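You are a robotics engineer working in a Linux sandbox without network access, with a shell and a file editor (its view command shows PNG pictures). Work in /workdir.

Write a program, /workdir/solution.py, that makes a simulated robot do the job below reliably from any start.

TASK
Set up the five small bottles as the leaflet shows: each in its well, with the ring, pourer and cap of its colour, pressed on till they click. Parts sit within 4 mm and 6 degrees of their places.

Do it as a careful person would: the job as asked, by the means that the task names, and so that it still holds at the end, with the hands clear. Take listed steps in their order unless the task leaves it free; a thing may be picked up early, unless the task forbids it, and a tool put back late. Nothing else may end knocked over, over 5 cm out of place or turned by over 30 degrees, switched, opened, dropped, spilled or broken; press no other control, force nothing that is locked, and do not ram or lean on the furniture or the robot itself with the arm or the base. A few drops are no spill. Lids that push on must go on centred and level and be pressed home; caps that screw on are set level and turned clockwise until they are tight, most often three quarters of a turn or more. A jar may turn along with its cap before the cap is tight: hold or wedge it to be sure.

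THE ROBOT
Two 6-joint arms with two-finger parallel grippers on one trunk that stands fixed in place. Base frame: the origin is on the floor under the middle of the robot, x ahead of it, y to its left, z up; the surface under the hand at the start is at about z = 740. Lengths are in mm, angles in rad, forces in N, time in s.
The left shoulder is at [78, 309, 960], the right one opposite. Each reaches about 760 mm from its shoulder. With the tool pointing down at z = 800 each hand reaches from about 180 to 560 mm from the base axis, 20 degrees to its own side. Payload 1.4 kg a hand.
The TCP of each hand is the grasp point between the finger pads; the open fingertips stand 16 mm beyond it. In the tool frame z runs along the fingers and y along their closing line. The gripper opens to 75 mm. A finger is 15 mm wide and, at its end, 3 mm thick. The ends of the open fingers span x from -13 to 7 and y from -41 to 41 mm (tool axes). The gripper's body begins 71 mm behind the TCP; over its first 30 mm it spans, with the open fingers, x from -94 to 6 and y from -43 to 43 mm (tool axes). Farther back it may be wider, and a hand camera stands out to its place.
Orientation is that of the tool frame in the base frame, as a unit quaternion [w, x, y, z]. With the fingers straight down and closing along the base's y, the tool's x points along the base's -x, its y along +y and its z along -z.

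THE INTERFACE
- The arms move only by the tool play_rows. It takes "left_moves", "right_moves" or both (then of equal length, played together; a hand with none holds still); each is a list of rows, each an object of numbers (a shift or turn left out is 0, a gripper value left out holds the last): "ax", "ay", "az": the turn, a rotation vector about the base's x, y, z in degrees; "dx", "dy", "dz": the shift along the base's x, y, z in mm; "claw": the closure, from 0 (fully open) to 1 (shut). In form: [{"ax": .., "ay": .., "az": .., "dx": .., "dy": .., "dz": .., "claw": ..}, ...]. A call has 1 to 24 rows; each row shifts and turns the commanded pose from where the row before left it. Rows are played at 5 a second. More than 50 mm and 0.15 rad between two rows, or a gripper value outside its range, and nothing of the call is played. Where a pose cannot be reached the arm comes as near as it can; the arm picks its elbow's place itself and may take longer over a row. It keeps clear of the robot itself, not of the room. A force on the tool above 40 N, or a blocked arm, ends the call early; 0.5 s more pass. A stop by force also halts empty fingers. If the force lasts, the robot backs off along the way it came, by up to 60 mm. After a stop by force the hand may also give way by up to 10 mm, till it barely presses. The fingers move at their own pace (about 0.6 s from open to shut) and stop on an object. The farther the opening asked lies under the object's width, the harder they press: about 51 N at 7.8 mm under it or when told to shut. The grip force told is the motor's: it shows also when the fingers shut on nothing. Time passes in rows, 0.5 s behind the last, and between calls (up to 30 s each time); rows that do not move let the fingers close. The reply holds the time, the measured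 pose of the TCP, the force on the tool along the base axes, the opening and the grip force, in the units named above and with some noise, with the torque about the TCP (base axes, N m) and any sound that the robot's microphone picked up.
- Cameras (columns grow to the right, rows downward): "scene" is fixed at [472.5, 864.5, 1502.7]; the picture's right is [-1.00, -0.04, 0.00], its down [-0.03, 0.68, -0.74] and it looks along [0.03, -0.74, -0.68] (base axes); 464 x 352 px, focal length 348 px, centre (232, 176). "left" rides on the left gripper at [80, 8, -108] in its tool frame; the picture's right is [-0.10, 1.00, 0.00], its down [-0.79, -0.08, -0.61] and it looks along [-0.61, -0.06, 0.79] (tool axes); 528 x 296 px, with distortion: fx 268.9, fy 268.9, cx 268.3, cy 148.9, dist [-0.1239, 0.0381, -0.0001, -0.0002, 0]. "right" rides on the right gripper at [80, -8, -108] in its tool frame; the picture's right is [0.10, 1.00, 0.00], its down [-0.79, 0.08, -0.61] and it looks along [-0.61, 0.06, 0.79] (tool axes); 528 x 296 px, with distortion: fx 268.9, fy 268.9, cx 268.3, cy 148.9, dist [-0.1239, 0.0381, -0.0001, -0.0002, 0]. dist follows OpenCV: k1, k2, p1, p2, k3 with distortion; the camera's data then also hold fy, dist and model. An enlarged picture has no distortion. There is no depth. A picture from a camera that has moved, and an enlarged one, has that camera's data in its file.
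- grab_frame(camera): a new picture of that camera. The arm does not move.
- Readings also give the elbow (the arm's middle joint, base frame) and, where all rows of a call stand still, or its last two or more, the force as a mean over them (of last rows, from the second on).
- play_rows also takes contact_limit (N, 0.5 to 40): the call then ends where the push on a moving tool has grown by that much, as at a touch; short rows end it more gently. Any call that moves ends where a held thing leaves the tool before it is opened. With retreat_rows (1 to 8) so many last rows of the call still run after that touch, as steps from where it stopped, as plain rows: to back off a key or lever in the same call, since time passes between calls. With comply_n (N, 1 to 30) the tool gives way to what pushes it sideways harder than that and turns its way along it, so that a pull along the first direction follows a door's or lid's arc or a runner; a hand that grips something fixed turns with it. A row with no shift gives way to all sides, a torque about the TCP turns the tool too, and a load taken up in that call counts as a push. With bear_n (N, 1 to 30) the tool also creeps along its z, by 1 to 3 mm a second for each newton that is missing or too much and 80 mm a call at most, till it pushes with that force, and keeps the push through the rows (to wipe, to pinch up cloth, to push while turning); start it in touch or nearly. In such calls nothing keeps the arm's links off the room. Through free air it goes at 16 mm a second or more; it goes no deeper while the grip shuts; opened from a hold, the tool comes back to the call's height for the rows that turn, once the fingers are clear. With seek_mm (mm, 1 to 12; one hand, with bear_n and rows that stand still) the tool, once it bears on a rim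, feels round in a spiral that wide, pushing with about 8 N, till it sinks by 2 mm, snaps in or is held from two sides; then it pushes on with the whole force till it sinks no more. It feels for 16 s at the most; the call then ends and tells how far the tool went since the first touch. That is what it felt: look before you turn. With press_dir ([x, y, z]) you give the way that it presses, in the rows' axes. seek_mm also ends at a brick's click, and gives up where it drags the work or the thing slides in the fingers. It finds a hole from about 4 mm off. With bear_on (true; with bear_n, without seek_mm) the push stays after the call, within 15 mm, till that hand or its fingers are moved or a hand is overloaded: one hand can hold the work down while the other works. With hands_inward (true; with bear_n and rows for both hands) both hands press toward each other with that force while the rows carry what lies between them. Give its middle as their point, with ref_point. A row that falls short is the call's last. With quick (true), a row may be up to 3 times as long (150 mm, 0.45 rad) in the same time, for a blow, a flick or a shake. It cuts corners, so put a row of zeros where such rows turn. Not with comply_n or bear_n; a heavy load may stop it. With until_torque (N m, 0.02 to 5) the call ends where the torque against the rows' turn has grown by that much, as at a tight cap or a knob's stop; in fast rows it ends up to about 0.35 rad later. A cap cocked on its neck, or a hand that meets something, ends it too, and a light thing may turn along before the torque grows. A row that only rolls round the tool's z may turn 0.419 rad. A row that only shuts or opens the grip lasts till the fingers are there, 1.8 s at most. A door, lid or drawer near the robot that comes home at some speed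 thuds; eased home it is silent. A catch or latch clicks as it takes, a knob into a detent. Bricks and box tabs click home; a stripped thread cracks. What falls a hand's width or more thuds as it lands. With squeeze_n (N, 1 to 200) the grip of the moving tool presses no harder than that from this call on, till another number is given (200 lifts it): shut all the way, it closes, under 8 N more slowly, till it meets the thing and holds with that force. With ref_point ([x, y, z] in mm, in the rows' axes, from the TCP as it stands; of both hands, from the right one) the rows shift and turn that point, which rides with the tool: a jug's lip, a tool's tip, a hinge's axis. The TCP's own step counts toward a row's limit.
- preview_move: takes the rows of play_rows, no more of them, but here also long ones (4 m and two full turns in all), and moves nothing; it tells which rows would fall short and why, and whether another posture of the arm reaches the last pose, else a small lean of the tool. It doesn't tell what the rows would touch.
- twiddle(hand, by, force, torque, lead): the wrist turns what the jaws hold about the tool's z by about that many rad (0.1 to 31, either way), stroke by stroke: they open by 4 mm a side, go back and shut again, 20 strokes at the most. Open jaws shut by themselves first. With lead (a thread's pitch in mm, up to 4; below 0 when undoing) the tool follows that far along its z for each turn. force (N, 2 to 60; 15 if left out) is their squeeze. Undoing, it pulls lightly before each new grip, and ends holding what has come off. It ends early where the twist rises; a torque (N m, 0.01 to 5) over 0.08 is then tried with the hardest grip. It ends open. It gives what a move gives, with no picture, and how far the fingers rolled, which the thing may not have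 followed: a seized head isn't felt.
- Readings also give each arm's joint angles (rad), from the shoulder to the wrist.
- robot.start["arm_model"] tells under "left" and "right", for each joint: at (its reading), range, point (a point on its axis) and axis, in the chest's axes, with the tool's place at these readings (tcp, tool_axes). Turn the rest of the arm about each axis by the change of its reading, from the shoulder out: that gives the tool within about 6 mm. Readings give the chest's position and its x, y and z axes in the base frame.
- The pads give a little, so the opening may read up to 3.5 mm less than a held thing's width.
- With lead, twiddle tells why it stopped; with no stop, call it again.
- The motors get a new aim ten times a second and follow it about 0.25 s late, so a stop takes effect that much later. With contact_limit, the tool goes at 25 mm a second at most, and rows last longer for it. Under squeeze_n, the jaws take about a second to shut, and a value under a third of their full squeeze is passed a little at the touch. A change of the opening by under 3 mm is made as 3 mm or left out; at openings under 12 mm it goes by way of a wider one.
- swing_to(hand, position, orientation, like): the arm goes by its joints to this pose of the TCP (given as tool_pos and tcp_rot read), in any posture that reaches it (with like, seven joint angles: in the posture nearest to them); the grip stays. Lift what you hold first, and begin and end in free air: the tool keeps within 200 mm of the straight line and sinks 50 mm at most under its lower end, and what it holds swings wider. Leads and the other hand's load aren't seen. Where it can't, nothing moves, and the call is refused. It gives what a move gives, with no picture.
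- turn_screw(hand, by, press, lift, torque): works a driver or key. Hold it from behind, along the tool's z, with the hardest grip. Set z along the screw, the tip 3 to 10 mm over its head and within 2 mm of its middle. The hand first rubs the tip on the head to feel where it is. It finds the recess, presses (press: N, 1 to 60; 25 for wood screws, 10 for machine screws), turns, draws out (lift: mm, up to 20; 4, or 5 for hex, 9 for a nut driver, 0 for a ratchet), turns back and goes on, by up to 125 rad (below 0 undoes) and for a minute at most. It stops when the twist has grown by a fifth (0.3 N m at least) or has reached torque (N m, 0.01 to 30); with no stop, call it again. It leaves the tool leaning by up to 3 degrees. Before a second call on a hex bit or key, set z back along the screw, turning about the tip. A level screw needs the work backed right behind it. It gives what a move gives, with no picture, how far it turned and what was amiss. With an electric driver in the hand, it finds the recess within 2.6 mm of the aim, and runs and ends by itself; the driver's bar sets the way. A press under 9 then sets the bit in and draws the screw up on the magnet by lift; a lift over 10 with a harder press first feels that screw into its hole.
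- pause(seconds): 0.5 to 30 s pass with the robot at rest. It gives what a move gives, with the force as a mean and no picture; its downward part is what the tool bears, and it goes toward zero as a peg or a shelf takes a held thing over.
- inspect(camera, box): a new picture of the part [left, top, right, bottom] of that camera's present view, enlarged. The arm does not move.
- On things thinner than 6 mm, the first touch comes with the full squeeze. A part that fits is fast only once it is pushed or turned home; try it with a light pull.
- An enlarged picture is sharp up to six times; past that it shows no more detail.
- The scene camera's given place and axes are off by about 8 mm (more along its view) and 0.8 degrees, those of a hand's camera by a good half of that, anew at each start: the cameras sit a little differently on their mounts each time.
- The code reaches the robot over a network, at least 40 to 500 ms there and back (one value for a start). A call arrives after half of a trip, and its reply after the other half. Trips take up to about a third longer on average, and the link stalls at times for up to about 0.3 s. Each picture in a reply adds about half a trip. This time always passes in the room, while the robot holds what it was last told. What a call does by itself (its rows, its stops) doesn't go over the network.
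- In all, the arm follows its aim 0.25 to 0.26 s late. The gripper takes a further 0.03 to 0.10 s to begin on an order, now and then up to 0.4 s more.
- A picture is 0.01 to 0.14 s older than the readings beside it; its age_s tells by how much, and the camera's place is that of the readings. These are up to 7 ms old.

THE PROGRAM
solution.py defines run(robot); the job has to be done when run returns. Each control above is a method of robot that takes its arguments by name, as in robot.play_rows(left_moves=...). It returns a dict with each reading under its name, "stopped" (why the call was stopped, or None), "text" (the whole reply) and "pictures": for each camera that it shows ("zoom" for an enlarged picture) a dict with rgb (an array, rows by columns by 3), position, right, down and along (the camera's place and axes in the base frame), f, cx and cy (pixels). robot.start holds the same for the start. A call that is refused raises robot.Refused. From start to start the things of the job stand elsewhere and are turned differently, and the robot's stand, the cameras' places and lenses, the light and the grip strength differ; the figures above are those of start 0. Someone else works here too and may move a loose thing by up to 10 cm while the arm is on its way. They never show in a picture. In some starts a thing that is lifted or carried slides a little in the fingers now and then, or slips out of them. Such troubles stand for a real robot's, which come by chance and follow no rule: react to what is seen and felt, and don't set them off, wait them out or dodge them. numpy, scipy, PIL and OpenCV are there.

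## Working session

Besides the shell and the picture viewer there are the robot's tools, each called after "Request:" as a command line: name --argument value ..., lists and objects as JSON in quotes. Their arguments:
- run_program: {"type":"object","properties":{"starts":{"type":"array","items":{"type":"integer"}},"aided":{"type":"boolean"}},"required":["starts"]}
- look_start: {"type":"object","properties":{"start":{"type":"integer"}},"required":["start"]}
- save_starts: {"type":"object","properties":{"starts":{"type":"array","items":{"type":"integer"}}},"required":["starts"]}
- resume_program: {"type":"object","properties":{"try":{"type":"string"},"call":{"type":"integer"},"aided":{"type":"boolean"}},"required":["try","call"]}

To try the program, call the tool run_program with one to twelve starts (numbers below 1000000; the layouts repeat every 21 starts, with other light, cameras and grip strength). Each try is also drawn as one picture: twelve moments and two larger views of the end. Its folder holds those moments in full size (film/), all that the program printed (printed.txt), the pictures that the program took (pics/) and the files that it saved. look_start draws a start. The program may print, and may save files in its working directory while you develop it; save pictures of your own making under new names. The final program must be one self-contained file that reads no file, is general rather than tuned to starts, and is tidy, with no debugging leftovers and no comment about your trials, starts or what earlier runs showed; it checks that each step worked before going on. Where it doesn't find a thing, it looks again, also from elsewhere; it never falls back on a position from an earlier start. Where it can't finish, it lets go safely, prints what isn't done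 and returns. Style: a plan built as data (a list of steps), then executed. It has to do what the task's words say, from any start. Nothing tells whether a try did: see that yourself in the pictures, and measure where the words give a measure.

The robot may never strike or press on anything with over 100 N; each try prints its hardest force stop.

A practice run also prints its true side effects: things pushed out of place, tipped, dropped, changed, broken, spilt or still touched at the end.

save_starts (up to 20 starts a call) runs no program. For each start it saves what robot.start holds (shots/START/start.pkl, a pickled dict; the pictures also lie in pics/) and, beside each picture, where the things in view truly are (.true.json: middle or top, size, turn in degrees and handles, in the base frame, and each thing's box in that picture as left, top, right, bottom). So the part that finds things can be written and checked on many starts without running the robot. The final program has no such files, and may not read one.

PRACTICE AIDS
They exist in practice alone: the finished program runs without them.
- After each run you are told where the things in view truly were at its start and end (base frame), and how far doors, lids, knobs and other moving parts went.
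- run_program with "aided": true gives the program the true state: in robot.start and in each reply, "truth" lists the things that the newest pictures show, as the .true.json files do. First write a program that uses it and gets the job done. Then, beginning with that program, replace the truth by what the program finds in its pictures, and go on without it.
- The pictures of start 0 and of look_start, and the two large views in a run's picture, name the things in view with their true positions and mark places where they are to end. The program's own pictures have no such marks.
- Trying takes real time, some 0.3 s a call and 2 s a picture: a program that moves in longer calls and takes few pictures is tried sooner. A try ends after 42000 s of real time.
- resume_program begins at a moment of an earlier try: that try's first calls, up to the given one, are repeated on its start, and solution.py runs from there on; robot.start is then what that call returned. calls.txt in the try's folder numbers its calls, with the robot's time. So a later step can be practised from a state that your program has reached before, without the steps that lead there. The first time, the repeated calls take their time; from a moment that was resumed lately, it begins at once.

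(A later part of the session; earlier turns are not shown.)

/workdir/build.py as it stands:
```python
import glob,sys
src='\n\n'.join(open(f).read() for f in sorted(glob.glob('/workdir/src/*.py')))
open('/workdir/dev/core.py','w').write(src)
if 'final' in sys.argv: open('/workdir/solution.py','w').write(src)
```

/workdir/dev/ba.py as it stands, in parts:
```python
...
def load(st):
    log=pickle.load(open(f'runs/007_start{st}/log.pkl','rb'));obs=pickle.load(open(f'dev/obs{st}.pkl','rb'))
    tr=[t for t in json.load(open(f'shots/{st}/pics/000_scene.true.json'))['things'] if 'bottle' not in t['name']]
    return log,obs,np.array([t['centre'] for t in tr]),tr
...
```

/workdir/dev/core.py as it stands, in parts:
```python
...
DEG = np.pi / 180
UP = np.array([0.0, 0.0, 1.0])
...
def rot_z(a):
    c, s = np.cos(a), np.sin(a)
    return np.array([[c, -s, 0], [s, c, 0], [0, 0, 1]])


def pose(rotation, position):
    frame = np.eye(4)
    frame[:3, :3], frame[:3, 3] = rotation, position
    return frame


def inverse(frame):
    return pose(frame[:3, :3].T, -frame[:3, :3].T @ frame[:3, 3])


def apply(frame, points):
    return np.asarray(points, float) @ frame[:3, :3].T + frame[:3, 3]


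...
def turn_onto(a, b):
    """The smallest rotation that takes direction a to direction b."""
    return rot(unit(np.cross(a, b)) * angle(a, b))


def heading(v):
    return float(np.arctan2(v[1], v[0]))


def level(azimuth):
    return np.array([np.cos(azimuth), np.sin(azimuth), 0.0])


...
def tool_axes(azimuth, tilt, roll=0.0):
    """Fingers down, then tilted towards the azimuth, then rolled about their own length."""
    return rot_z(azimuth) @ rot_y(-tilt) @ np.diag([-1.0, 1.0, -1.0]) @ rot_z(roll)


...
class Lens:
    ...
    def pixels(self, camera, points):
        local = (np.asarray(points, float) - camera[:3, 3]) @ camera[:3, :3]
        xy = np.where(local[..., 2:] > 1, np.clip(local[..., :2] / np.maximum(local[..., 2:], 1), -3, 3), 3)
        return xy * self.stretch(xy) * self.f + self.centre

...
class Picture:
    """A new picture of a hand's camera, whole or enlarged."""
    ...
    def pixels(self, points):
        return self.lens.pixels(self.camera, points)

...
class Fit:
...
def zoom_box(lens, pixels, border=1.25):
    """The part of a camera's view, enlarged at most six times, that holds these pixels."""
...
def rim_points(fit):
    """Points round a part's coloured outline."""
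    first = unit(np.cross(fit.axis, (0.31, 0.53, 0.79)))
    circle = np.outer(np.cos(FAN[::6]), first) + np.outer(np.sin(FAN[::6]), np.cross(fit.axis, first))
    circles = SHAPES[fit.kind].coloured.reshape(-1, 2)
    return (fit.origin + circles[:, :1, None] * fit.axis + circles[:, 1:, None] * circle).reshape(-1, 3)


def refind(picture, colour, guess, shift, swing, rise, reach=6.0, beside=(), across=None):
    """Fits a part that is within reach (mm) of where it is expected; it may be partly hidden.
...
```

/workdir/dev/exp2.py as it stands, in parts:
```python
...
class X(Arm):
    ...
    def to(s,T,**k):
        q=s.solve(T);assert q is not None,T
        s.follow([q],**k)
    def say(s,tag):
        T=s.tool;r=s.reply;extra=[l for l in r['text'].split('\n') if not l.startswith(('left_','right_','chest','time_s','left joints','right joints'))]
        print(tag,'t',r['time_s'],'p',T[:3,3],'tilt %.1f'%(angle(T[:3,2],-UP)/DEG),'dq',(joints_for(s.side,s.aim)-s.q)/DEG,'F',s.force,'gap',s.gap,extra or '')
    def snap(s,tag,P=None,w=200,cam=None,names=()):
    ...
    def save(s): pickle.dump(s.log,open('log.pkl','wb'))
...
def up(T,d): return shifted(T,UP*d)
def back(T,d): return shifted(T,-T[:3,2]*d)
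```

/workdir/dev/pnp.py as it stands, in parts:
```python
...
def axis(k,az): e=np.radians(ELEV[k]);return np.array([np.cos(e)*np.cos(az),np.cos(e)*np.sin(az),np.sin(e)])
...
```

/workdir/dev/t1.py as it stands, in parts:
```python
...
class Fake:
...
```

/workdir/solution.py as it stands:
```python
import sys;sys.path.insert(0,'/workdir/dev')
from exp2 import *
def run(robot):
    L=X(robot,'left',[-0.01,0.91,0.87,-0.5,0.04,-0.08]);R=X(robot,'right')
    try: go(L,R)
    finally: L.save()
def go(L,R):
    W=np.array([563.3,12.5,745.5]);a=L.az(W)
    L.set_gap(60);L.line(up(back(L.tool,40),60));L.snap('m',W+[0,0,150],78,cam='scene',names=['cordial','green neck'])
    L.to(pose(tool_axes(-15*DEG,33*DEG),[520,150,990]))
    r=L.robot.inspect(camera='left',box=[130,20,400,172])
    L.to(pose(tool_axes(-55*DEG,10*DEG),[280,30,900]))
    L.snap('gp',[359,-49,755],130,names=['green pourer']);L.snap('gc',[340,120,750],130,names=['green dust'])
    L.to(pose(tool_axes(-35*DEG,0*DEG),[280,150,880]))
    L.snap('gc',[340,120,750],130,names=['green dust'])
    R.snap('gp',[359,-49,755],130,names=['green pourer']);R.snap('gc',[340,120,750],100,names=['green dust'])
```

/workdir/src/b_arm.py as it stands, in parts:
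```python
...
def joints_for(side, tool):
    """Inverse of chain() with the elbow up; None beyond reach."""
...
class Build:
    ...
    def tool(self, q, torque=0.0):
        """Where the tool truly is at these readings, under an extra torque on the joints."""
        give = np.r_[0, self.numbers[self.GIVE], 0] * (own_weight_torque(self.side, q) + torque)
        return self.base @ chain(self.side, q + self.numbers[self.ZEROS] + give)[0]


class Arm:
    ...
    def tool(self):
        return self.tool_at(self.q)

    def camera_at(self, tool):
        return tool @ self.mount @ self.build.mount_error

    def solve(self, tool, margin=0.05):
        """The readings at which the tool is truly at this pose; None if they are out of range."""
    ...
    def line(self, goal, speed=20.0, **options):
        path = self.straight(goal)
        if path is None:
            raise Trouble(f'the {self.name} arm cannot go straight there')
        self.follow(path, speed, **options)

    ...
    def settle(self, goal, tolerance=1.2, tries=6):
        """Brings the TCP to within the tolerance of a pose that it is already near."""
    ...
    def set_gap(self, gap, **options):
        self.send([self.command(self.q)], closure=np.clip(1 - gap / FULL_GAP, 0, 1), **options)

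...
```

```bash
cd /workdir && cat runs/016_start0/solution.py; ls runs/005_start0/pics runs/008_start0/pics runs/004_start0/pics runs/003_start0/pics | grep png | tr '\n' ' '; cat dev/sheet.py; ls pics
```

```text
import sys;sys.path.insert(0,'/workdir/dev')
from exp2 import *
def run(robot):
    L=X(robot,'left')
    try: go(L)
    finally: L.save()
def go(L):
    B=np.array([584,357,740.]);W=np.array([563.3,12.5,745.5]);tilt=50*DEG
    G=pose(tool_axes(L.az(B),tilt),B+[0,0,148])
    L.to(up(back(G,40),40));L.line(G);L.say('near');L.settle(G);L.say('at bottle')
    L.set_gap(0);L.say('closed');G=L.tool;inh=inverse(G)@pose(np.eye(3),B)
    L.weight=3.5;L.weight_at=apply(inh,[0,0,65])
    L.line(up(G,170));L.say('lifted');L.snap('c',B+[0,0,250],120,cam='scene',names=['cordial']);print(apply(L.tool@inh,[0,0,77]))
    a=L.az(W);lean=rot(np.cross(UP,level(a))*6*DEG);turn=rot_z(a-L.az(B))
    P=pose(turn,W)@inverse(inh);P1=pose(lean@turn,W+[0,0,30]-2*level(a))@inverse(inh)
    L.to(up(P,165));L.line(P1);L.say('near');L.settle(P1);L.say('above');L.snap('d',W+[0,0,80],120,cam='scene',names=['cordial']);print(apply(L.tool@inh,[0,0,77]))
    L.line(up(P1,-16),speed=6,learn=False);L.say('down');L.snap('d',W+[0,0,80],120,cam='scene',names=['cordial'])
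    L.line(up(P,6),speed=8,learn=False);L.say('upright')
    L.weight=0;L.line(up(P,-3),speed=8,learn=False);L.say('seat');print(P[:3,3])
    L.snap('e',W+[0,0,80],120,cam='scene',names=['cordial'])
    L.set_gap(50);L.say('open');L.line(up(back(P,40),40));Bc,=L.snap('f',W+[0,0,80],120,cam='scene',names=['cordial'])
    tilt=40*DEG
    B=np.array([443,374,740.]);G=pose(tool_axes(L.az(B),tilt),B+[0,0,18.5]-2*level(L.az(B)))
    L.to(up(back(P,80),100));L.to(up(G,220));L.line(up(G,30));L.settle(up(G,30),2);L.line(G,speed=10);L.say('near');L.settle(G);L.say('at ring')
    L.set_gap(0);L.say('closed');L.line(up(G,220))
    P=pose(tool_axes(L.az(W),tilt),np.r_[Bc[:2],899.5+6+18.5]-2*level(L.az(W)))
    L.to(up(P,40));L.line(P);L.say('near');L.settle(P);L.say('above')
    for i in range(8):
        r,b=L.snap('i',L.tool[:3,3],400,names=['green neck','cordial']);e=(b if b is not None else Bc)+[0,0,77+8+6]-r
        if norm(e[:2])<.5 and abs(e[2])<4: break
        L.trim(e,1.)
    for i in range(3): L.drop(5);L.say('drop')
    L.snap('k',L.tool[:3,3],400,names=['green neck','cordial'])
    L.line(up(L.tool,-20),speed=5,learn=False);L.say('down');L.snap('k',L.tool[:3,3],400,names=['green neck','cordial'])
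    for F in [3,6,9,12,15,18,22,26,30]:
        L.push(L.q,-F*UP,(0,0,12));L.say('push%d'%F)
        if 'click' in L.reply['text']: break
    L.snap('k',L.tool[:3,3],400,names=['green neck','cordial'])
    L.push(L.q,0*UP);L.say('relax');L.set_gap(55);L.line(up(back(L.tool,40),40));L.snap('m',W+[0,0,150],78,cam='scene',names=['cordial','green neck'])
000_left.png 000_right.png 000_scene.png 001_zoom.png 002_zoom.png 003_zoom.png 004_zoom.png 005_zoom.png 006_zoom.png 007_zoom.png 008_zoom.png 009_zoom.png 000_left.png 000_right.png 000_scene.png 031_left.png 032_zoom.png 000_left.png 000_right.png 000_scene.png 003_left.png 004_zoom.png 007_left.png 008_zoom.png 012_right.png 014_zoom.png 016_right.png 017_zoom.png 021_left.png 022_zoom.png 024_left.png 025_zoom.png 028_left.png 029_zoom.png 032_right.png 033_scene.png 034_zoom.png 036_left.png 037_right.png 000_left.png 000_right.png 000_scene.png 006_left.png 007_zoom.png 010_left.png 011_zoom.png 016_left.png 017_zoom.png 022_left.png 023_zoom.png 029_right.png 030_zoom.png 034_right.png 035_zoom.png 040_right.png 041_zoom.png 046_left.png 047_zoom.png 048_zoom.png 049_zoom.png 052_left.png 053_zoom.png 056_left.png 058_left.png 063_right.png 064_zoom.png 066_right.png 067_zoom.png 068_zoom.png 070_right.png 071_zoom.png import sys,glob
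from PIL import Image,ImageDraw
def sheet(ims,out,cols=3,labels=None,size=(528,296)):
    W=Image.new('RGB',(size[0]*cols,size[1]*((len(ims)+cols-1)//cols)))
    for i,im in enumerate(ims):
        im=Image.open(im).convert('RGB') if isinstance(im,str) else Image.fromarray(im)
        k=min(size[0]/im.width,size[1]/im.height)
        if abs(k-1)>1e-3: im=im.resize((int(im.width*k),int(im.height*k)),Image.LANCZOS)
        if labels: ImageDraw.Draw(im).text((3,2),str(labels[i]),fill=(255,255,0),stroke_width=1,stroke_fill=(0,0,0))
        W.paste(im,(size[0]*(i%cols),size[1]*(i//cols)))
    W.save(out)
if __name__=='__main__':
    fs=sorted(glob.glob(sys.argv[1]+'/pics/*.png'))
    lo=int(sys.argv[2]) if len(sys.argv)>2 else 1; hi=int(sys.argv[3]) if len(sys.argv)>3 else 99999
    fs=[f for f in fs if lo<=int(f.split('/')[-1].split('_')[0])<=hi]
    cols=int(sys.argv[4]) if len(sys.argv)>4 else 3
    w=int(sys.argv[5]) if len(sys.argv)>5 else 528
    sheet(fs,'/workdir/pics/sheet.png',cols,[f.split('/')[-1][:-4] for f in fs],(w,w*296//528))
    print(len(fs))
scenes0.png
scenes1.png
scenes2.png
scenes3.png
sheet.png
sheet2.png
z0.png
```

```bash
cd /workdir && python3 dev/sheet.py runs/005_start0 4 11 2
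```

```text
3
```

View /workdir/pics/sheet.png

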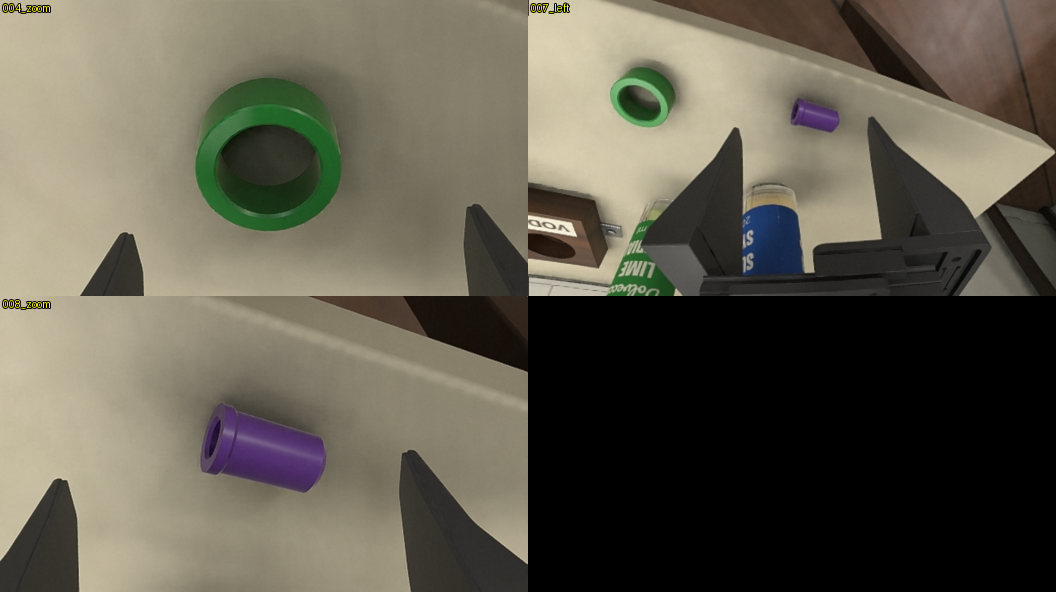

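```bash
cd /workdir && python3 dev/sheet.py runs/003_start0 1 4 2 600
```

```text
4
```

View /workdir/pics/sheet.png

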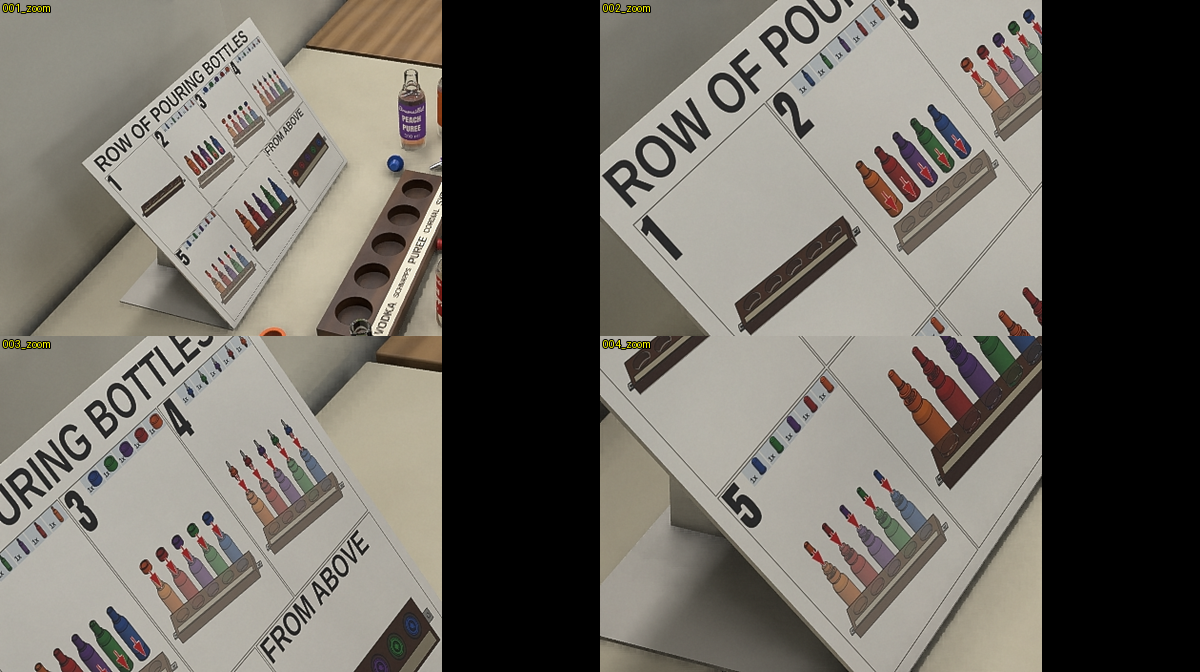

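```bash
cd /workdir && cat >> dev/exp2.py <<'EOF'
def lying_grasp(f,h,t0,beyond):
    """tool pose for a lying part: top toward tool -x, lean t0"""
    az=heading(f.axis);R=tool_axes(az,t0)
    return pose(R,f.origin+h*f.axis-beyond*R[:,2])
def zoomfit(a,colour,guess,shift=8,swing=.2,rise=.2,reach=8,beside=(),tag='z',extra=None):
    cam=a.camera_at(a.tool);pts=rim_points(guess)
    if extra is not None: pts=np.vstack([pts,extra])
    pic=Picture(a,zoom_box(a.lens,a.lens.pixels(cam,pts),1.6))
    f=refind(pic,colour,guess,shift,swing,rise,reach,beside)
    if f: f=refind(pic,colour,f,shift,swing,rise,2.,beside)
    a.log.append(dict(tag=tag,h=a.name,q=a.q.copy(),gap=a.gap,raw=pic.raw,lens=pic.lens,camera=pic.camera,fit=f,guess=guess,colour=colour))
    if f: print('   fit',tag,f.kind,f.origin,'axis',f.axis,'mis %.2f cov %.0f'%(f.misfit,f.covered),'sd',np.sqrt(np.diag(f.spread)))
    else: print('   fit',tag,'none')
    return f,pic
def moved(T,f): return Fit(f.kind,apply(T,f.origin),T[:3,:3]@f.axis)
EOF
cat > solution.py <<'EOF'
import sys;sys.path.insert(0,'/workdir/dev')
from exp2 import *
def run(robot):
    L=X(robot,'left',[-0.01,0.91,0.87,-0.5,0.04,-0.08]);R=X(robot,'right')
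    try: go(L,R)
    finally: L.save()
def go(L,R):
    W=np.array([562,13,745.5]);a=L.az(W)
    L.set_gap(60);L.line(up(back(L.tool,40),60))
    f=Fit('pourer',np.array([353,-57,755.8]),level(38*DEG)*np.cos(18*DEG)-UP*np.sin(18*DEG))
    t0=-28*DEG
    G=lying_grasp(f,14,t0,6)
    L.to(up(G,150));L.set_gap(42);L.line(up(G,45));L.say('hover')
    f,pic=zoomfit(L,'green',f,(8,8,.5),.2,.02)
    G=lying_grasp(f,14,t0,7);print(G)
    L.line(up(G,12));L.settle(up(G,12));L.line(G,speed=6);L.settle(G);L.say('at');L.snap('at')
    L.set_gap(0);L.say('closed')
    g,_=zoomfit(L,'green',f,3,.2,.2,4,tag='closed')
    inh=moved(inverse(L.tool),g or f)
    L.line(up(L.tool,60));L.to(up(L.tool,130));L.say('lifted')
    g,_=zoomfit(L,'green',moved(L.tool,inh),3,.2,.2,4,tag='held');inh=moved(inverse(L.tool),g);print('in hand',inh.origin,inh.axis)
    # place orientation
    tilt=np.arctan2(-inh.axis[0],-inh.axis[2]);Rm=tool_axes(a,tilt);Rm=turn_onto(Rm@inh.axis,UP)@Rm
    P=pose(Rm,np.r_[W[:2],899.5+20+8]-Rm@inh.origin);print('tilt',tilt/DEG)
    L.to(up(back(P,50),40));L.line(P);L.settle(P);L.say('above')
    L.snap('w');L.snap('s',W+[0,0,170],78,cam='scene',names=['cordial','green neck','green pourer'])
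    ring=Fit('ring',np.r_[W[:2],871.5],UP);pr=moved(L.tool,inh)
    zoomfit(L,'green',ring,3,.03,.03,5,beside=[pr],extra=rim_points(pr))
    zoomfit(L,'green',pr,3,.1,.1,5,beside=[ring])
EOF
python3 build.py
```

```text
(no output)
```

Request:
resume_program --try "runs/016_start0" --call 51 --aided true

```text
start 0: the program crashed; ended at 67 s after 2 calls; force stops 0; side effects: none; picture: runs/019_start0/film.png
truly, at the start (base frame, mm): small vodka bottle middle [493.0, -267.0, 817.0], turned 54.0 degrees; orange neck ring middle [729.0, 266.0, 748.0], turned 53.0 degrees; small schnapps bottle middle [478.0, 210.0, 817.0], turned 88.0 degrees; red neck ring middle [790.0, 394.0, 748.0], turned -34.0 degrees; small puree bottle middle [563.0, -225.0, 817.0], turned 180.0 degrees; purple neck ring middle [382.0, 52.0, 748.0], turned -104.0 degrees; small cordial bottle middle [584.0, 357.0, 817.0], turned 92.0 degrees; green neck ring middle [443.0, 374.0, 748.0], turned -179.0 degrees; small syrup bottle middle [551.0, 459.0, 817.0], turned -14.0 degrees; blue neck ring middle [436.0, 114.0, 748.0], turned -150.0 degrees; orange pourer middle [269.0, -133.0, 752.0], turned 102.0 degrees; orange dust cap middle [728.0, 338.0, 749.0], turned 66.0 degrees; red pourer middle [337.0, -302.0, 753.0], turned 111.0 degrees; red dust cap middle [490.0, 65.0, 749.0], turned 176.0 degrees; purple pourer middle [499.0, -152.0, 753.0], turned -172.0 degrees; purple dust cap middle [452.0, 491.0, 749.0], turned 74.0 degrees
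truly, at the end (base frame, mm): small vodka bottle middle [493.0, -267.0, 817.0], turned 54.0 degrees; orange neck ring middle [729.0, 266.0, 748.0], turned 53.0 degrees; small schnapps bottle middle [478.0, 210.0, 817.0], turned 88.0 degrees; red neck ring middle [790.0, 394.0, 748.0], turned -34.0 degrees; small puree bottle middle [563.0, -225.0, 817.0], turned 180.0 degrees; purple neck ring middle [382.0, 52.0, 748.0], turned -104.0 degrees; small cordial bottle middle [562.0, 13.0, 823.0], turned 56.0 degrees; green neck ring middle [562.0, 13.0, 880.0], turned 141.0 degrees; small syrup bottle middle [551.0, 459.0, 817.0], turned -14.0 degrees; blue neck ring middle [436.0, 114.0, 748.0], turned -150.0 degrees; orange pourer middle [269.0, -133.0, 752.0], turned 102.0 degrees; orange dust cap middle [728.0, 338.0, 749.0], turned 66.0 degrees; red pourer middle [337.0, -302.0, 753.0], turned 111.0 degrees; red dust cap middle [490.0, 65.0, 749.0], turned 176.0 degrees; purple pourer middle [499.0, -152.0, 753.0], turned -172.0 degrees; purple dust cap middle [452.0, 491.0, 749.0], turned 74.0 degrees
Traceback (most recent call last):
  File "solution.py", line 5, in run
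    try: go(L,R)
         ~~^^^^^
  File "solution.py", line 13, in go
    L.to(up(G,150));L.set_gap(42);L.line(up(G,45));L.say('hover')
    ~~~~^^^^^^^^^^^
  File "/workdir/dev/exp2.py", line 15, in to
    q=s.solve(T);assert q is not None,T
                        ^^^^^^^^^^^^^
AssertionError: [[ -0.7   -0.62  -0.37 365.71]
 [ -0.54   0.79  -0.29 -47.07]
 [  0.47   0.    -0.88 906.77]
 [  0.     0.     0.     1.  ]]
```

```bash
cd /workdir && cat > /tmp/k.py <<'EOF'
import sys;sys.path.insert(0,'/workdir/dev')
from t1 import *
rb=Fake(pickle.load(open('shots/0/start.pkl','rb')));L=X(rb,'left')
f=Fit('pourer',np.array([353,-57,755.8]),level(38*DEG)*np.cos(18*DEG)-UP*np.sin(18*DEG))
for t0 in (-35,-28,-15,0):
  for h in (0,45,80,110,150):
    G=up(lying_grasp(f,14,t0*DEG,6),h);q=joints_for(1,G);print(t0,h,q/DEG,L.solve(G) is not None)
print(JOINT_MIN/DEG,JOINT_MAX/DEG)
EOF
python3 /tmp/k.py
```

```text
-35 0 [32.97 72.96 53.63 66.27 57.17 67.16] True
-35 45 [32.97 67.7  53.51 71.65 57.17 67.16] True
-35 80 [32.97 64.58 51.49 76.79 57.17 67.16] True
-35 110 [32.97 62.71 48.23 81.93 57.17 67.16] False
-35 150 [32.97 61.81 40.85 90.2  57.17 67.16] False
-28 0 [34.66 68.05 59.73 61.23 63.38 70.53] True
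-28 45 [34.66 63.13 58.72 67.16 63.38 70.53] True
-28 80 [34.66 60.21 56.17 72.62 63.38 70.53] True
-28 110 [34.66 58.49 52.55 77.96 63.38 70.53] True
-28 150 [34.66 57.67 44.99 86.35 63.38 70.53] False
-15 0 [38.42 61.15 67.72 54.73 75.43 75.96] True
-15 45 [38.42 56.6  65.64 61.36 75.43 75.96] True
-15 80 [38.42 53.95 62.4  67.25 75.43 75.96] True
-15 110 [38.42 52.43 58.3  72.87 75.43 75.96] True
-15 150 [38.42 51.81 50.33 81.46 75.43 75.96] False
0 0 [43.57 56.19 73.21 50.6  90.   81.57] True
0 45 [43.57 51.86 70.46 57.68 90.   81.57] True
0 80 [43.57 49.38 66.77 63.85 90.   81.57] True
0 110 [43.57 47.99 62.35 69.66 90.   81.57] True
0 150 [43.57 47.51 54.09 78.39 90.   81.57] True
[-147.99  -87.95   20.05  -87.95    2.01 -117.97] [172.98 117.97 174.98  87.95 177.96 117.97]
```

```bash
cd /workdir && sed -i 's/L.to(up(G,150))/L.to(up(G,100))/; s/L.to(up(L.tool,130))/L.to(pose(tool_axes(-40*DEG,50*DEG),[400,20,930]))/' solution.py
```

```text
(no output)
```

Request:
resume_program --try "runs/016_start0" --call 51 --aided true

```text
start 0: the program crashed; ended at 99 s after 26 calls; force stops 0; side effects: none; picture: runs/020_start0/film.png
truly, at the start (base frame, mm): small vodka bottle middle [493.0, -267.0, 817.0], turned 54.0 degrees; orange neck ring middle [729.0, 266.0, 748.0], turned 53.0 degrees; small schnapps bottle middle [478.0, 210.0, 817.0], turned 88.0 degrees; red neck ring middle [790.0, 394.0, 748.0], turned -34.0 degrees; small puree bottle middle [563.0, -225.0, 817.0], turned 180.0 degrees; purple neck ring middle [382.0, 52.0, 748.0], turned -104.0 degrees; small cordial bottle middle [584.0, 357.0, 817.0], turned 92.0 degrees; green neck ring middle [443.0, 374.0, 748.0], turned -179.0 degrees; small syrup bottle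 middle [551.0, 459.0, 817.0], turned -14.0 degrees; blue neck ring middle [436.0, 114.0, 748.0], turned -150.0 degrees; orange pourer middle [269.0, -133.0, 752.0], turned 102.0 degrees; orange dust cap middle [728.0, 338.0, 749.0], turned 66.0 degrees; red pourer middle [337.0, -302.0, 753.0], turned 111.0 degrees; red dust cap middle [490.0, 65.0, 749.0], turned 176.0 degrees; purple pourer middle [499.0, -152.0, 753.0], turned -172.0 degrees; purple dust cap middle [452.0, 491.0, 749.0], turned 74.0 degrees
truly, at the end (base frame, mm): small vodka bottle middle [493.0, -267.0, 817.0], turned 54.0 degrees; orange neck ring middle [729.0, 266.0, 748.0], turned 53.0 degrees; small schnapps bottle middle [478.0, 210.0, 817.0], turned 88.0 degrees; red neck ring middle [790.0, 394.0, 748.0], turned -34.0 degrees; small puree bottle middle [563.0, -225.0, 817.0], turned 180.0 degrees; purple neck ring middle [382.0, 52.0, 748.0], turned -104.0 degrees; small cordial bottle middle [562.0, 13.0, 823.0], turned 56.0 degrees; green neck ring middle [563.0, 13.0, 880.0], turned 141.0 degrees; small syrup bottle middle [551.0, 459.0, 817.0], turned -14.0 degrees; blue neck ring middle [436.0, 114.0, 748.0], turned -150.0 degrees; orange pourer middle [269.0, -133.0, 752.0], turned 102.0 degrees; orange dust cap middle [728.0, 338.0, 749.0], turned 66.0 degrees; red pourer middle [337.0, -302.0, 753.0], turned 111.0 degrees; red dust cap middle [490.0, 65.0, 749.0], turned 176.0 degrees; purple pourer middle [499.0, -152.0, 753.0], turned -172.0 degrees; purple dust cap middle [452.0, 491.0, 749.0], turned 74.0 degrees
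hover t 73.7 p [362.35 -44.55 797.62] tilt 28.2 dq [ 0.32  1.17 -0.46 -0.08 -0.06  0.47] F [-2.8  1.   0.6] gap 41.5 
   fit z pourer [349.78 -56.05 756.33] axis [ 0.73  0.6  -0.32] mis 0.05 cov 106 sd [0.04 0.03 0.27]
[[ -0.68  -0.63  -0.36 362.6 ]
 [ -0.56   0.78  -0.3  -45.61]
 [  0.47   0.    -0.88 757.97]
 [  0.     0.     0.     1.  ]]
at t 91.4 p [358.39 -50.12 781.28] tilt 32.0 dq [ 0.63  2.97  1.06 -3.53  4.51  0.97] F [-0.4  3.5 10.2] gap 41.5 
closed t 92.3 p [358.12 -53.61 786.  ] tilt 33.4 dq [0.01 0.25 0.1  0.06 1.54 0.2 ] F [ 1.3 -1.3  1. ] gap 0.0 
   fit closed pourer [349.74 -59.19 753.76] axis [ 0.78  0.56 -0.28] mis 0.50 cov 48 sd [0.07 0.06 1.16]
lifted t 98.3 p [400.15  21.66 926.56] tilt 49.7 dq [ 0.51 -1.06  0.3  -0.24  0.59 -0.34] F [ 0.8  0.1 -0.8] gap 0.0 
   fit held none
Traceback (most recent call last):
  File "solution.py", line 5, in run
    try: go(L,R)
         ~~^^^^^
  File "solution.py", line 21, in go
    g,_=zoomfit(L,'green',moved(L.tool,inh),3,.2,.2,4,tag='held');inh=moved(inverse(L.tool),g);print('in hand',inh.origin,inh.axis)
                                                                      ~~~~~^^^^^^^^^^^^^^^^^^^
  File "/workdir/dev/exp2.py", line 56, in moved
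    def moved(T,f): return Fit(f.kind,apply(T,f.origin),T[:3,:3]@f.axis)
                               ^^^^^^
AttributeError: 'NoneType' object has no attribute 'kind'
```

```bash
cd /workdir && python3 dev/sheet.py runs/020_start0 1 99 2
```

```text
4
```

View /workdir/pics/sheet.png

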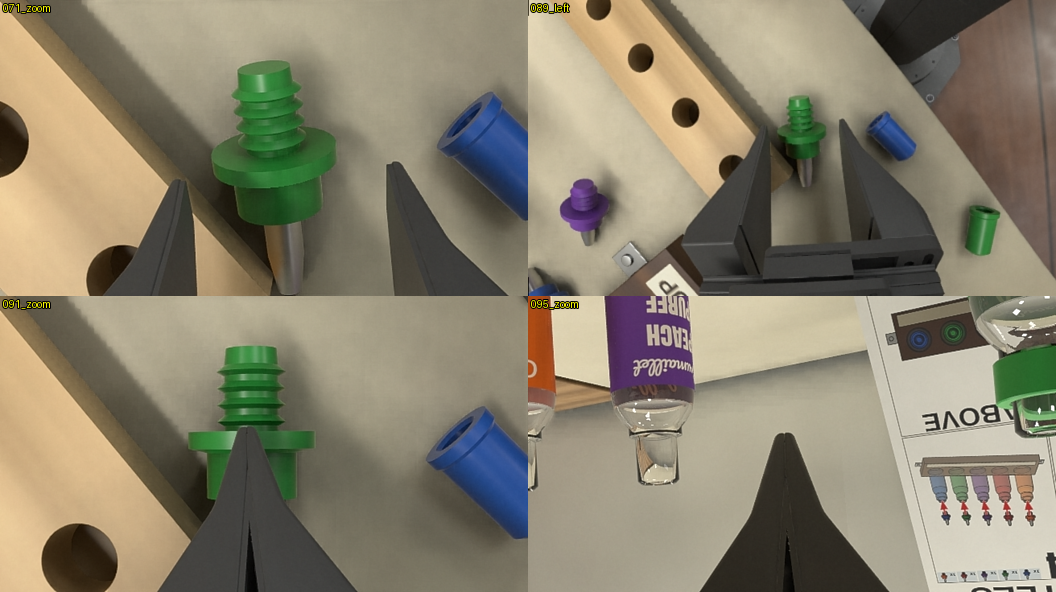

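```bash
cd /workdir && cat > solution.py <<'EOF'
import sys;sys.path.insert(0,'/workdir/dev')
from exp2 import *
def run(robot):
    L=X(robot,'left',[-0.01,0.91,0.87,-0.5,0.04,-0.08]);R=X(robot,'right')
    try: go(L,R)
    finally: L.save()
def go(L,R):
    W=np.array([562,13,745.5]);a=L.az(W)
    L.set_gap(60);L.line(up(back(L.tool,40),60))
    f=Fit('pourer',np.array([349.8,-56,755.8]),level(39*DEG)*np.cos(18*DEG)-UP*np.sin(18*DEG))
    G=pose(tool_axes(219*DEG,0),f.origin-11*f.axis+3*UP)
    L.to(up(G,100));L.set_gap(32);L.line(up(G,45));L.say('hover')
    L.line(up(G,20));L.settle(up(G,20));L.line(G,speed=6);L.say('at')
    L.set_gap(0);L.say('closed');inh=moved(inverse(L.tool),f);G=L.tool
    L.line(up(G,70));L.snap('held',L.tool[:3,3],160)
    P=pose(rot_z(32*DEG)@G[:3,:3],[350,240,G[2,3]+1])
    L.to(up(P,70));L.line(up(P,10));L.line(P,speed=4);L.say('put');f=moved(L.tool,inh);L.set_gap(34);L.line(up(P,60))
    t0=-28*DEG
    G=lying_grasp(f,14,t0,6)
    L.to(up(G,70));L.set_gap(42);L.line(up(G,45));L.say('hover')
    f,pic=zoomfit(L,'green',f,(8,8,.5),.4,.02,12)
    G=lying_grasp(f,14,t0,7);print(G)
    L.line(up(G,12));L.settle(up(G,12));L.line(G,speed=6);L.say('at');L.settle(G,tries=2);L.say('at');L.snap('at',L.tool[:3,3],160)
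    L.set_gap(0);L.say('closed')
    g,_=zoomfit(L,'green',f,3,.2,.2,4,tag='closed')
    inh=moved(inverse(L.tool),g or f)
    L.line(up(L.tool,60));L.to(pose(tool_axes(-10*DEG,50*DEG),[420,100,960]));L.say('lifted')
    g,_=zoomfit(L,'green',moved(L.tool,inh),3,.2,.2,4,tag='held');inh=moved(inverse(L.tool),g);print('in hand',inh.origin,inh.axis)
    # place orientation
    tilt=np.arctan2(-inh.axis[0],-inh.axis[2]);Rm=tool_axes(a,tilt);Rm=turn_onto(Rm@inh.axis,UP)@Rm
    P=pose(Rm,np.r_[W[:2],899.5+20+8]-Rm@inh.origin);print('tilt',tilt/DEG)
    L.to(up(back(P,50),40));L.line(P);L.settle(P);L.say('above')
    L.snap('w');L.snap('s',W+[0,0,170],78,cam='scene',names=['cordial','green neck','green pourer'])
    ring=Fit('ring',np.r_[W[:2],871.5],UP);pr=moved(L.tool,inh)
    zoomfit(L,'green',ring,3,.03,.03,5,beside=[pr],extra=rim_points(pr))
    zoomfit(L,'green',pr,3,.1,.1,5,beside=[ring])
EOF
```

```text
(no output)
```

Request:
resume_program --try "runs/016_start0" --call 51

```text
start 0: the program crashed; ended at 132 s after 28 calls; force stops 0; side effects: none; picture: runs/021_start0/film.png
truly, at the start (base frame, mm): small vodka bottle middle [493.0, -267.0, 817.0], turned 54.0 degrees; orange neck ring middle [729.0, 266.0, 748.0], turned 53.0 degrees; small schnapps bottle middle [478.0, 210.0, 817.0], turned 88.0 degrees; red neck ring middle [790.0, 394.0, 748.0], turned -34.0 degrees; small puree bottle middle [563.0, -225.0, 817.0], turned 180.0 degrees; purple neck ring middle [382.0, 52.0, 748.0], turned -104.0 degrees; small cordial bottle middle [584.0, 357.0, 817.0], turned 92.0 degrees; green neck ring middle [443.0, 374.0, 748.0], turned -179.0 degrees; small syrup bottle middle [551.0, 459.0, 817.0], turned -14.0 degrees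; blue neck ring middle [436.0, 114.0, 748.0], turned -150.0 degrees; orange pourer middle [269.0, -133.0, 752.0], turned 102.0 degrees; orange dust cap middle [728.0, 338.0, 749.0], turned 66.0 degrees; red pourer middle [337.0, -302.0, 753.0], turned 111.0 degrees; red dust cap middle [490.0, 65.0, 749.0], turned 176.0 degrees; purple pourer middle [499.0, -152.0, 753.0], turned -172.0 degrees; purple dust cap middle [452.0, 491.0, 749.0], turned 74.0 degrees
truly, at the end (base frame, mm): small vodka bottle middle [493.0, -267.0, 817.0], turned 54.0 degrees; orange neck ring middle [729.0, 266.0, 748.0], turned 53.0 degrees; small schnapps bottle middle [478.0, 210.0, 817.0], turned 88.0 degrees; red neck ring middle [790.0, 394.0, 748.0], turned -34.0 degrees; small puree bottle middle [563.0, -225.0, 817.0], turned 180.0 degrees; purple neck ring middle [382.0, 52.0, 748.0], turned -104.0 degrees; small cordial bottle middle [562.0, 13.0, 823.0], turned 56.0 degrees; green neck ring middle [562.0, 13.0, 880.0], turned 141.0 degrees; small syrup bottle middle [551.0, 459.0, 817.0], turned -14.0 degrees; blue neck ring middle [436.0, 114.0, 748.0], turned -150.0 degrees; orange pourer middle [269.0, -133.0, 752.0], turned 102.0 degrees; orange dust cap middle [728.0, 338.0, 749.0], turned 66.0 degrees; red pourer middle [337.0, -302.0, 753.0], turned 111.0 degrees; red dust cap middle [490.0, 65.0, 749.0], turned 176.0 degrees; purple pourer middle [499.0, -152.0, 753.0], turned -172.0 degrees; purple dust cap middle [452.0, 491.0, 749.0], turned 74.0 degrees
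hover t 75.9 p [378.96 -46.87 818.72] tilt 6.7 dq [  5.48   3.     0.18   5.18   0.   -15.77] F [0.8 0.2 1.3] gap 31.6 
at t 101.4 p [383.07 -45.32 781.41] tilt 7.6 dq [  5.72   4.5   -0.8    6.55  -1.49 -15.82] F [-2.   2.3  5.9] gap 31.6 
closed t 102.7 p [412.18 -30.48 784.52] tilt 12.8 dq [  4.34   0.51  -0.03   5.09  -1.07 -15.25] F [-0.8  1.4 -0.2] gap 0.0 
put t 118.8 p [379.61 250.76 795.75] tilt 18.6 dq [  4.31   0.02   5.08   1.81  -3.85 -16.18] F [ 1.2  0.6 -0.1] gap 0.0 
hover t 132.1 p [441.07 222.8  873.68] tilt 35.9 dq [  2.46 -18.44  46.68 -50.39  -2.41 -36.36] F [-1.5  0.   0.3] gap 42.0 ['left hand out of reach, approached as far as the arm can: row 2 (row 2: joint 4, 6 at its end (1 is at the shoulder); short by 8.0 mm and 0.07 rad)']
   fit z none
Traceback (most recent call last):
  File "solution.py", line 5, in run
    try: go(L,R)
         ~~^^^^^
  File "solution.py", line 22, in go
    G=lying_grasp(f,14,t0,7);print(G)
  File "/workdir/dev/exp2.py", line 44, in lying_grasp
    az=heading(f.axis);R=tool_axes(az,t0)
               ^^^^^^
AttributeError: 'NoneType' object has no attribute 'axis'
```

```bash
cd /workdir && sed -n 50,70p runs/021_start0/calls.txt | cut -c1-300; ls runs/021_start0 runs/021_start0/film; cat > /tmp/k.py <<'EOF'
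import sys;sys.path.insert(0,'/workdir/dev')
from t1 import *
rb=Fake(pickle.load(open('shots/0/start.pkl','rb')));L=X(rb,'left')
f=Fit('pourer',np.array([349.8,-56,755.8]),level(39*DEG)*np.cos(18*DEG)-UP*np.sin(18*DEG))
G=pose(tool_axes(219*DEG,0),f.origin-11*f.axis+3*UP)
for h in (100,45,0): print(L.solve(up(G,h))/DEG)
EOF
python3 /tmp/k.py
```

```text
50 61.8 s inspect
51 63.8 s play_rows
52 65.0 s play_rows
53 67.0 s play_rows
54 70.8 s play_rows
55 72.0 s play_rows
56 75.9 s play_rows
57 78.9 s play_rows
58 81.7 s play_rows
59 84.2 s play_rows
60 87.0 s play_rows
61 89.8 s play_rows
62 92.3 s play_rows
63 95.1 s play_rows
64 100.5 s play_rows
65 101.4 s play_rows
66 102.7 s play_rows
67 104.9 s play_rows
68 105.0 s inspect
69 108.0 s play_rows
70 110.8 s play_rows
runs/021_start0:
calls.txt
film
film.png
log.pkl
pics
printed.txt
solution.py

runs/021_start0/film:
00_62s.png
01_67s.png
02_76s.png
03_82s.png
04_87s.png
05_92s.png
06_101s.png
07_108s.png
08_116s.png
09_124s.png
10_131s.png
11_132s.png
[ 56.21  48.13  63.74  70.77  88.14 -85.38]
[ 56.27  51.53  70.4   60.71  88.14 -85.31]
[ 56.32  55.8   73.27  53.55  88.14 -85.26]
```

View /workdir/runs/021_start0/film.png

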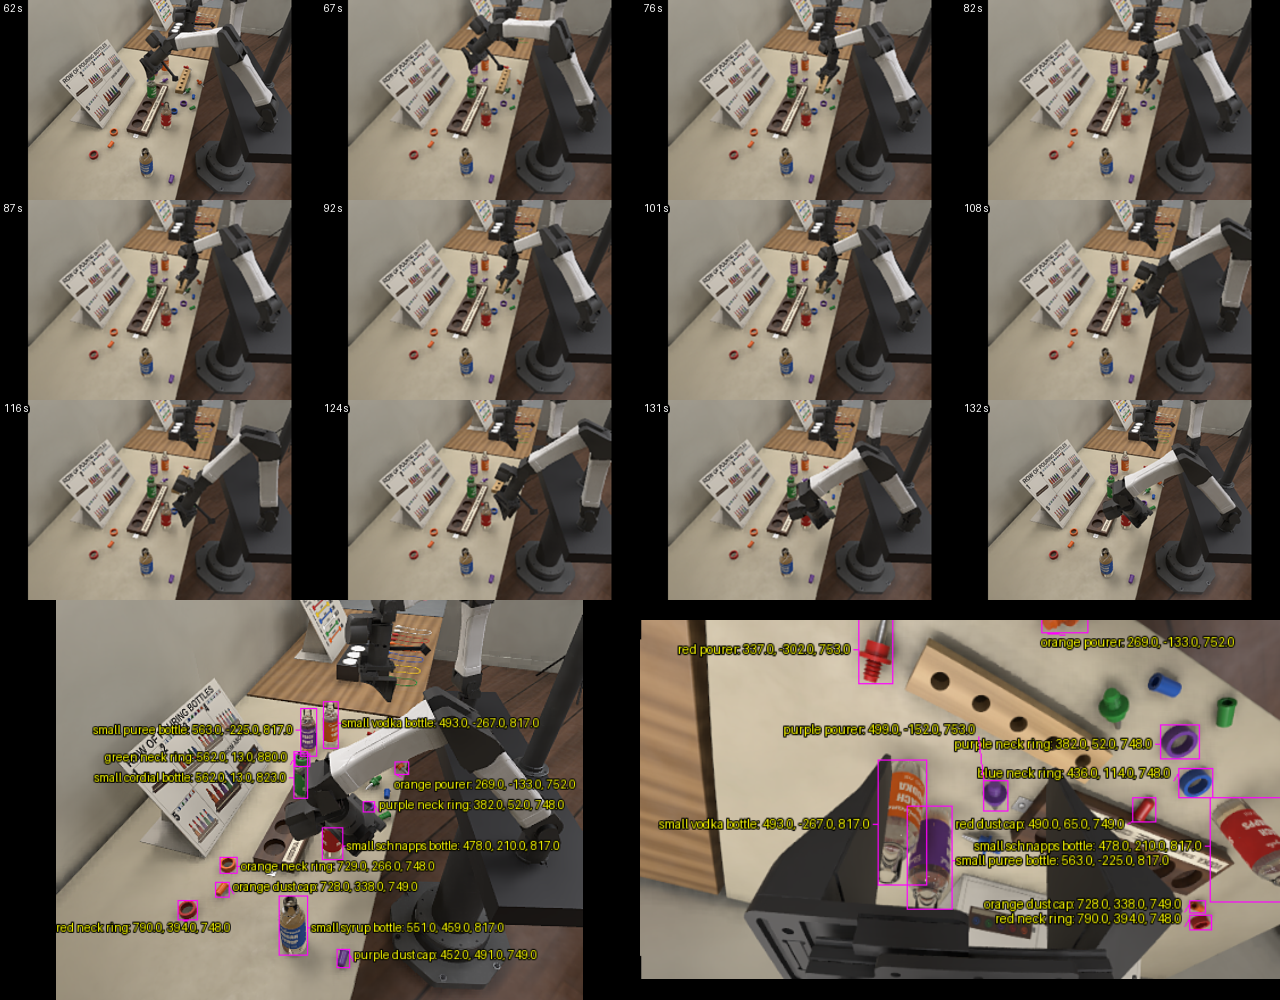

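```bash
cd /workdir && cat >> dev/exp2.py <<'EOF'
def chatty(robot,all=False):
    f=robot.play_rows
    def g(**k):
        r=f(**k);extra=[l for l in r['text'].split('\n') if l.strip() and not l.startswith(('left_','right_','chest','time_s','left joints','right joints'))]
        if extra or all: print('   >>',r['time_s'],len(k.get('left_moves') or k.get('right_moves')),extra)
        return r
    robot.play_rows=g
EOF
cat > solution.py <<'EOF'
import sys;sys.path.insert(0,'/workdir/dev')
from exp2 import *
def run(robot):
    chatty(robot,True)
    L=X(robot,'left',[-0.01,0.91,0.87,-0.5,0.04,-0.08]);R=X(robot,'right')
    try: go(L,R)
    finally: L.save()
def go(L,R):
    W=np.array([562,13,745.5]);a=L.az(W)
    L.set_gap(60);L.line(up(back(L.tool,40),60));L.say('a');print(L.q/DEG)
    f=Fit('pourer',np.array([349.8,-56,755.8]),level(39*DEG)*np.cos(18*DEG)-UP*np.sin(18*DEG))
    G=pose(tool_axes(219*DEG,0),f.origin-11*f.axis+3*UP)
    L.to(up(G,100));L.say('b');print(L.q/DEG);print(L.reply['text'])
EOF
```

```text
(no output)
```

Request:
resume_program --try "runs/016_start0" --call 51

```text
start 0: the program ran to its end; ended at 71 s after 3 calls; force stops 0; side effects: none; picture: runs/022_start0/film.png
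truly, at the start (base frame, mm): small vodka bottle middle [493.0, -267.0, 817.0], turned 54.0 degrees; orange neck ring middle [729.0, 266.0, 748.0], turned 53.0 degrees; small schnapps bottle middle [478.0, 210.0, 817.0], turned 88.0 degrees; red neck ring middle [790.0, 394.0, 748.0], turned -34.0 degrees; small puree bottle middle [563.0, -225.0, 817.0], turned 180.0 degrees; purple neck ring middle [382.0, 52.0, 748.0], turned -104.0 degrees; small cordial bottle middle [584.0, 357.0, 817.0], turned 92.0 degrees; green neck ring middle [443.0, 374.0, 748.0], turned -179.0 degrees; small syrup bottle middle [551.0, 459.0, 817.0], turned -14.0 degrees; blue neck ring middle [436.0, 114.0, 748.0], turned -150.0 degrees; orange pourer middle [269.0, -133.0, 752.0], turned 102.0 degrees; orange dust cap middle [728.0, 338.0, 749.0], turned 66.0 degrees; red pourer middle [337.0, -302.0, 753.0], turned 111.0 degrees; red dust cap middle [490.0, 65.0, 749.0], turned 176.0 degrees; purple pourer middle [499.0, -152.0, 753.0], turned -172.0 degrees; purple dust cap middle [452.0, 491.0, 749.0], turned 74.0 degrees
truly, at the end (base frame, mm): small vodka bottle middle [493.0, -267.0, 817.0], turned 54.0 degrees; orange neck ring middle [729.0, 266.0, 748.0], turned 53.0 degrees; small schnapps bottle middle [478.0, 210.0, 817.0], turned 88.0 degrees; red neck ring middle [790.0, 394.0, 748.0], turned -34.0 degrees; small puree bottle middle [563.0, -225.0, 817.0], turned 180.0 degrees; purple neck ring middle [382.0, 52.0, 748.0], turned -104.0 degrees; small cordial bottle middle [562.0, 13.0, 823.0], turned 56.0 degrees; green neck ring middle [562.0, 13.0, 880.0], turned 141.0 degrees; small syrup bottle middle [551.0, 459.0, 817.0], turned -14.0 degrees; blue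 neck ring middle [436.0, 114.0, 748.0], turned -150.0 degrees; orange pourer middle [269.0, -133.0, 752.0], turned 102.0 degrees; orange dust cap middle [728.0, 338.0, 749.0], turned 66.0 degrees; red pourer middle [337.0, -302.0, 753.0], turned 111.0 degrees; red dust cap middle [490.0, 65.0, 749.0], turned 176.0 degrees; purple pourer middle [499.0, -152.0, 753.0], turned -172.0 degrees; purple dust cap middle [452.0, 491.0, 749.0], turned 74.0 degrees
   >> 65.0 1 []
   >> 67.0 7 []
a t 67.0 p [541.75  26.35 978.92] tilt 39.5 dq [ 0.11 -1.32 -0.87  0.88  0.07  0.08] F [ 1.1 -0.1 -1.2] gap 59.7 
[28.68 41.11 55.71 46.18 88.51 -1.1 ]
   >> 70.8 19 ['left hand out of reach, approached as far as the arm can: row 16 (row 16: the arm would meet the other arm; short by 14.0 mm and 0.122 rad)']
b t 70.8 p [381.74 -46.23 876.66] tilt 7.0 dq [  5.89   2.51   1.47   5.25  -0.11 -15.71] F [-1.1  2.4  0.5] gap 59.7 ['left hand out of reach, approached as far as the arm can: row 16 (row 16: the arm would meet the other arm; short by 14.0 mm and 0.122 rad)']
[ 50.62  46.72  62.92  65.99  87.87 -70.01]
time_s: 70.8
left_tool_pos: [383.1, -38.3, 872.9]
left_tcp_rot: [0.041, 0.868, 0.494, -0.012]
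left_ft_force: [-1.1, 2.4, 0.5]
left_torque: [0.01, -0.03, 0.04]
left_finger_gap: 59.7
left_gripper_force: 0.0
left_joint angles: [0.883, 0.815, 0.0, 1.098, 1.152, 1.534, -1.222]
left_elbow: [195.1, 135.9, 1141.0]
left hand out of reach, approached as far as the arm can: row 16 (row 16: the arm would meet the other arm; short by 14.0 mm and 0.122 rad)
right_tool_pos: [326.2, -222.6, 962.6]
right_tcp_rot: [0.002, 0.0, 1.0, 0.0]
right_ft_force: [0.0, -1.5, -0.4]
right_torque: [0.06, -0.02, -0.03]
right_finger_gap: 74.8
right_gripper_force: 0.0
right_joint angles: [0.244, 0.182, 0.0, 1.695, 1.262, 1.571, 0.244]
right_elbow: [125.9, -284.0, 1220.1]
left joints allow a turn about the tool's z of: [0.698, 0.0]
chest position: [-0.1, 0.2, 959.9]
chest axes: [[1.0, 0.0, 0.0], [0.0, 1.0, 0.0], [0.0, 0.0, 1.0]]
```

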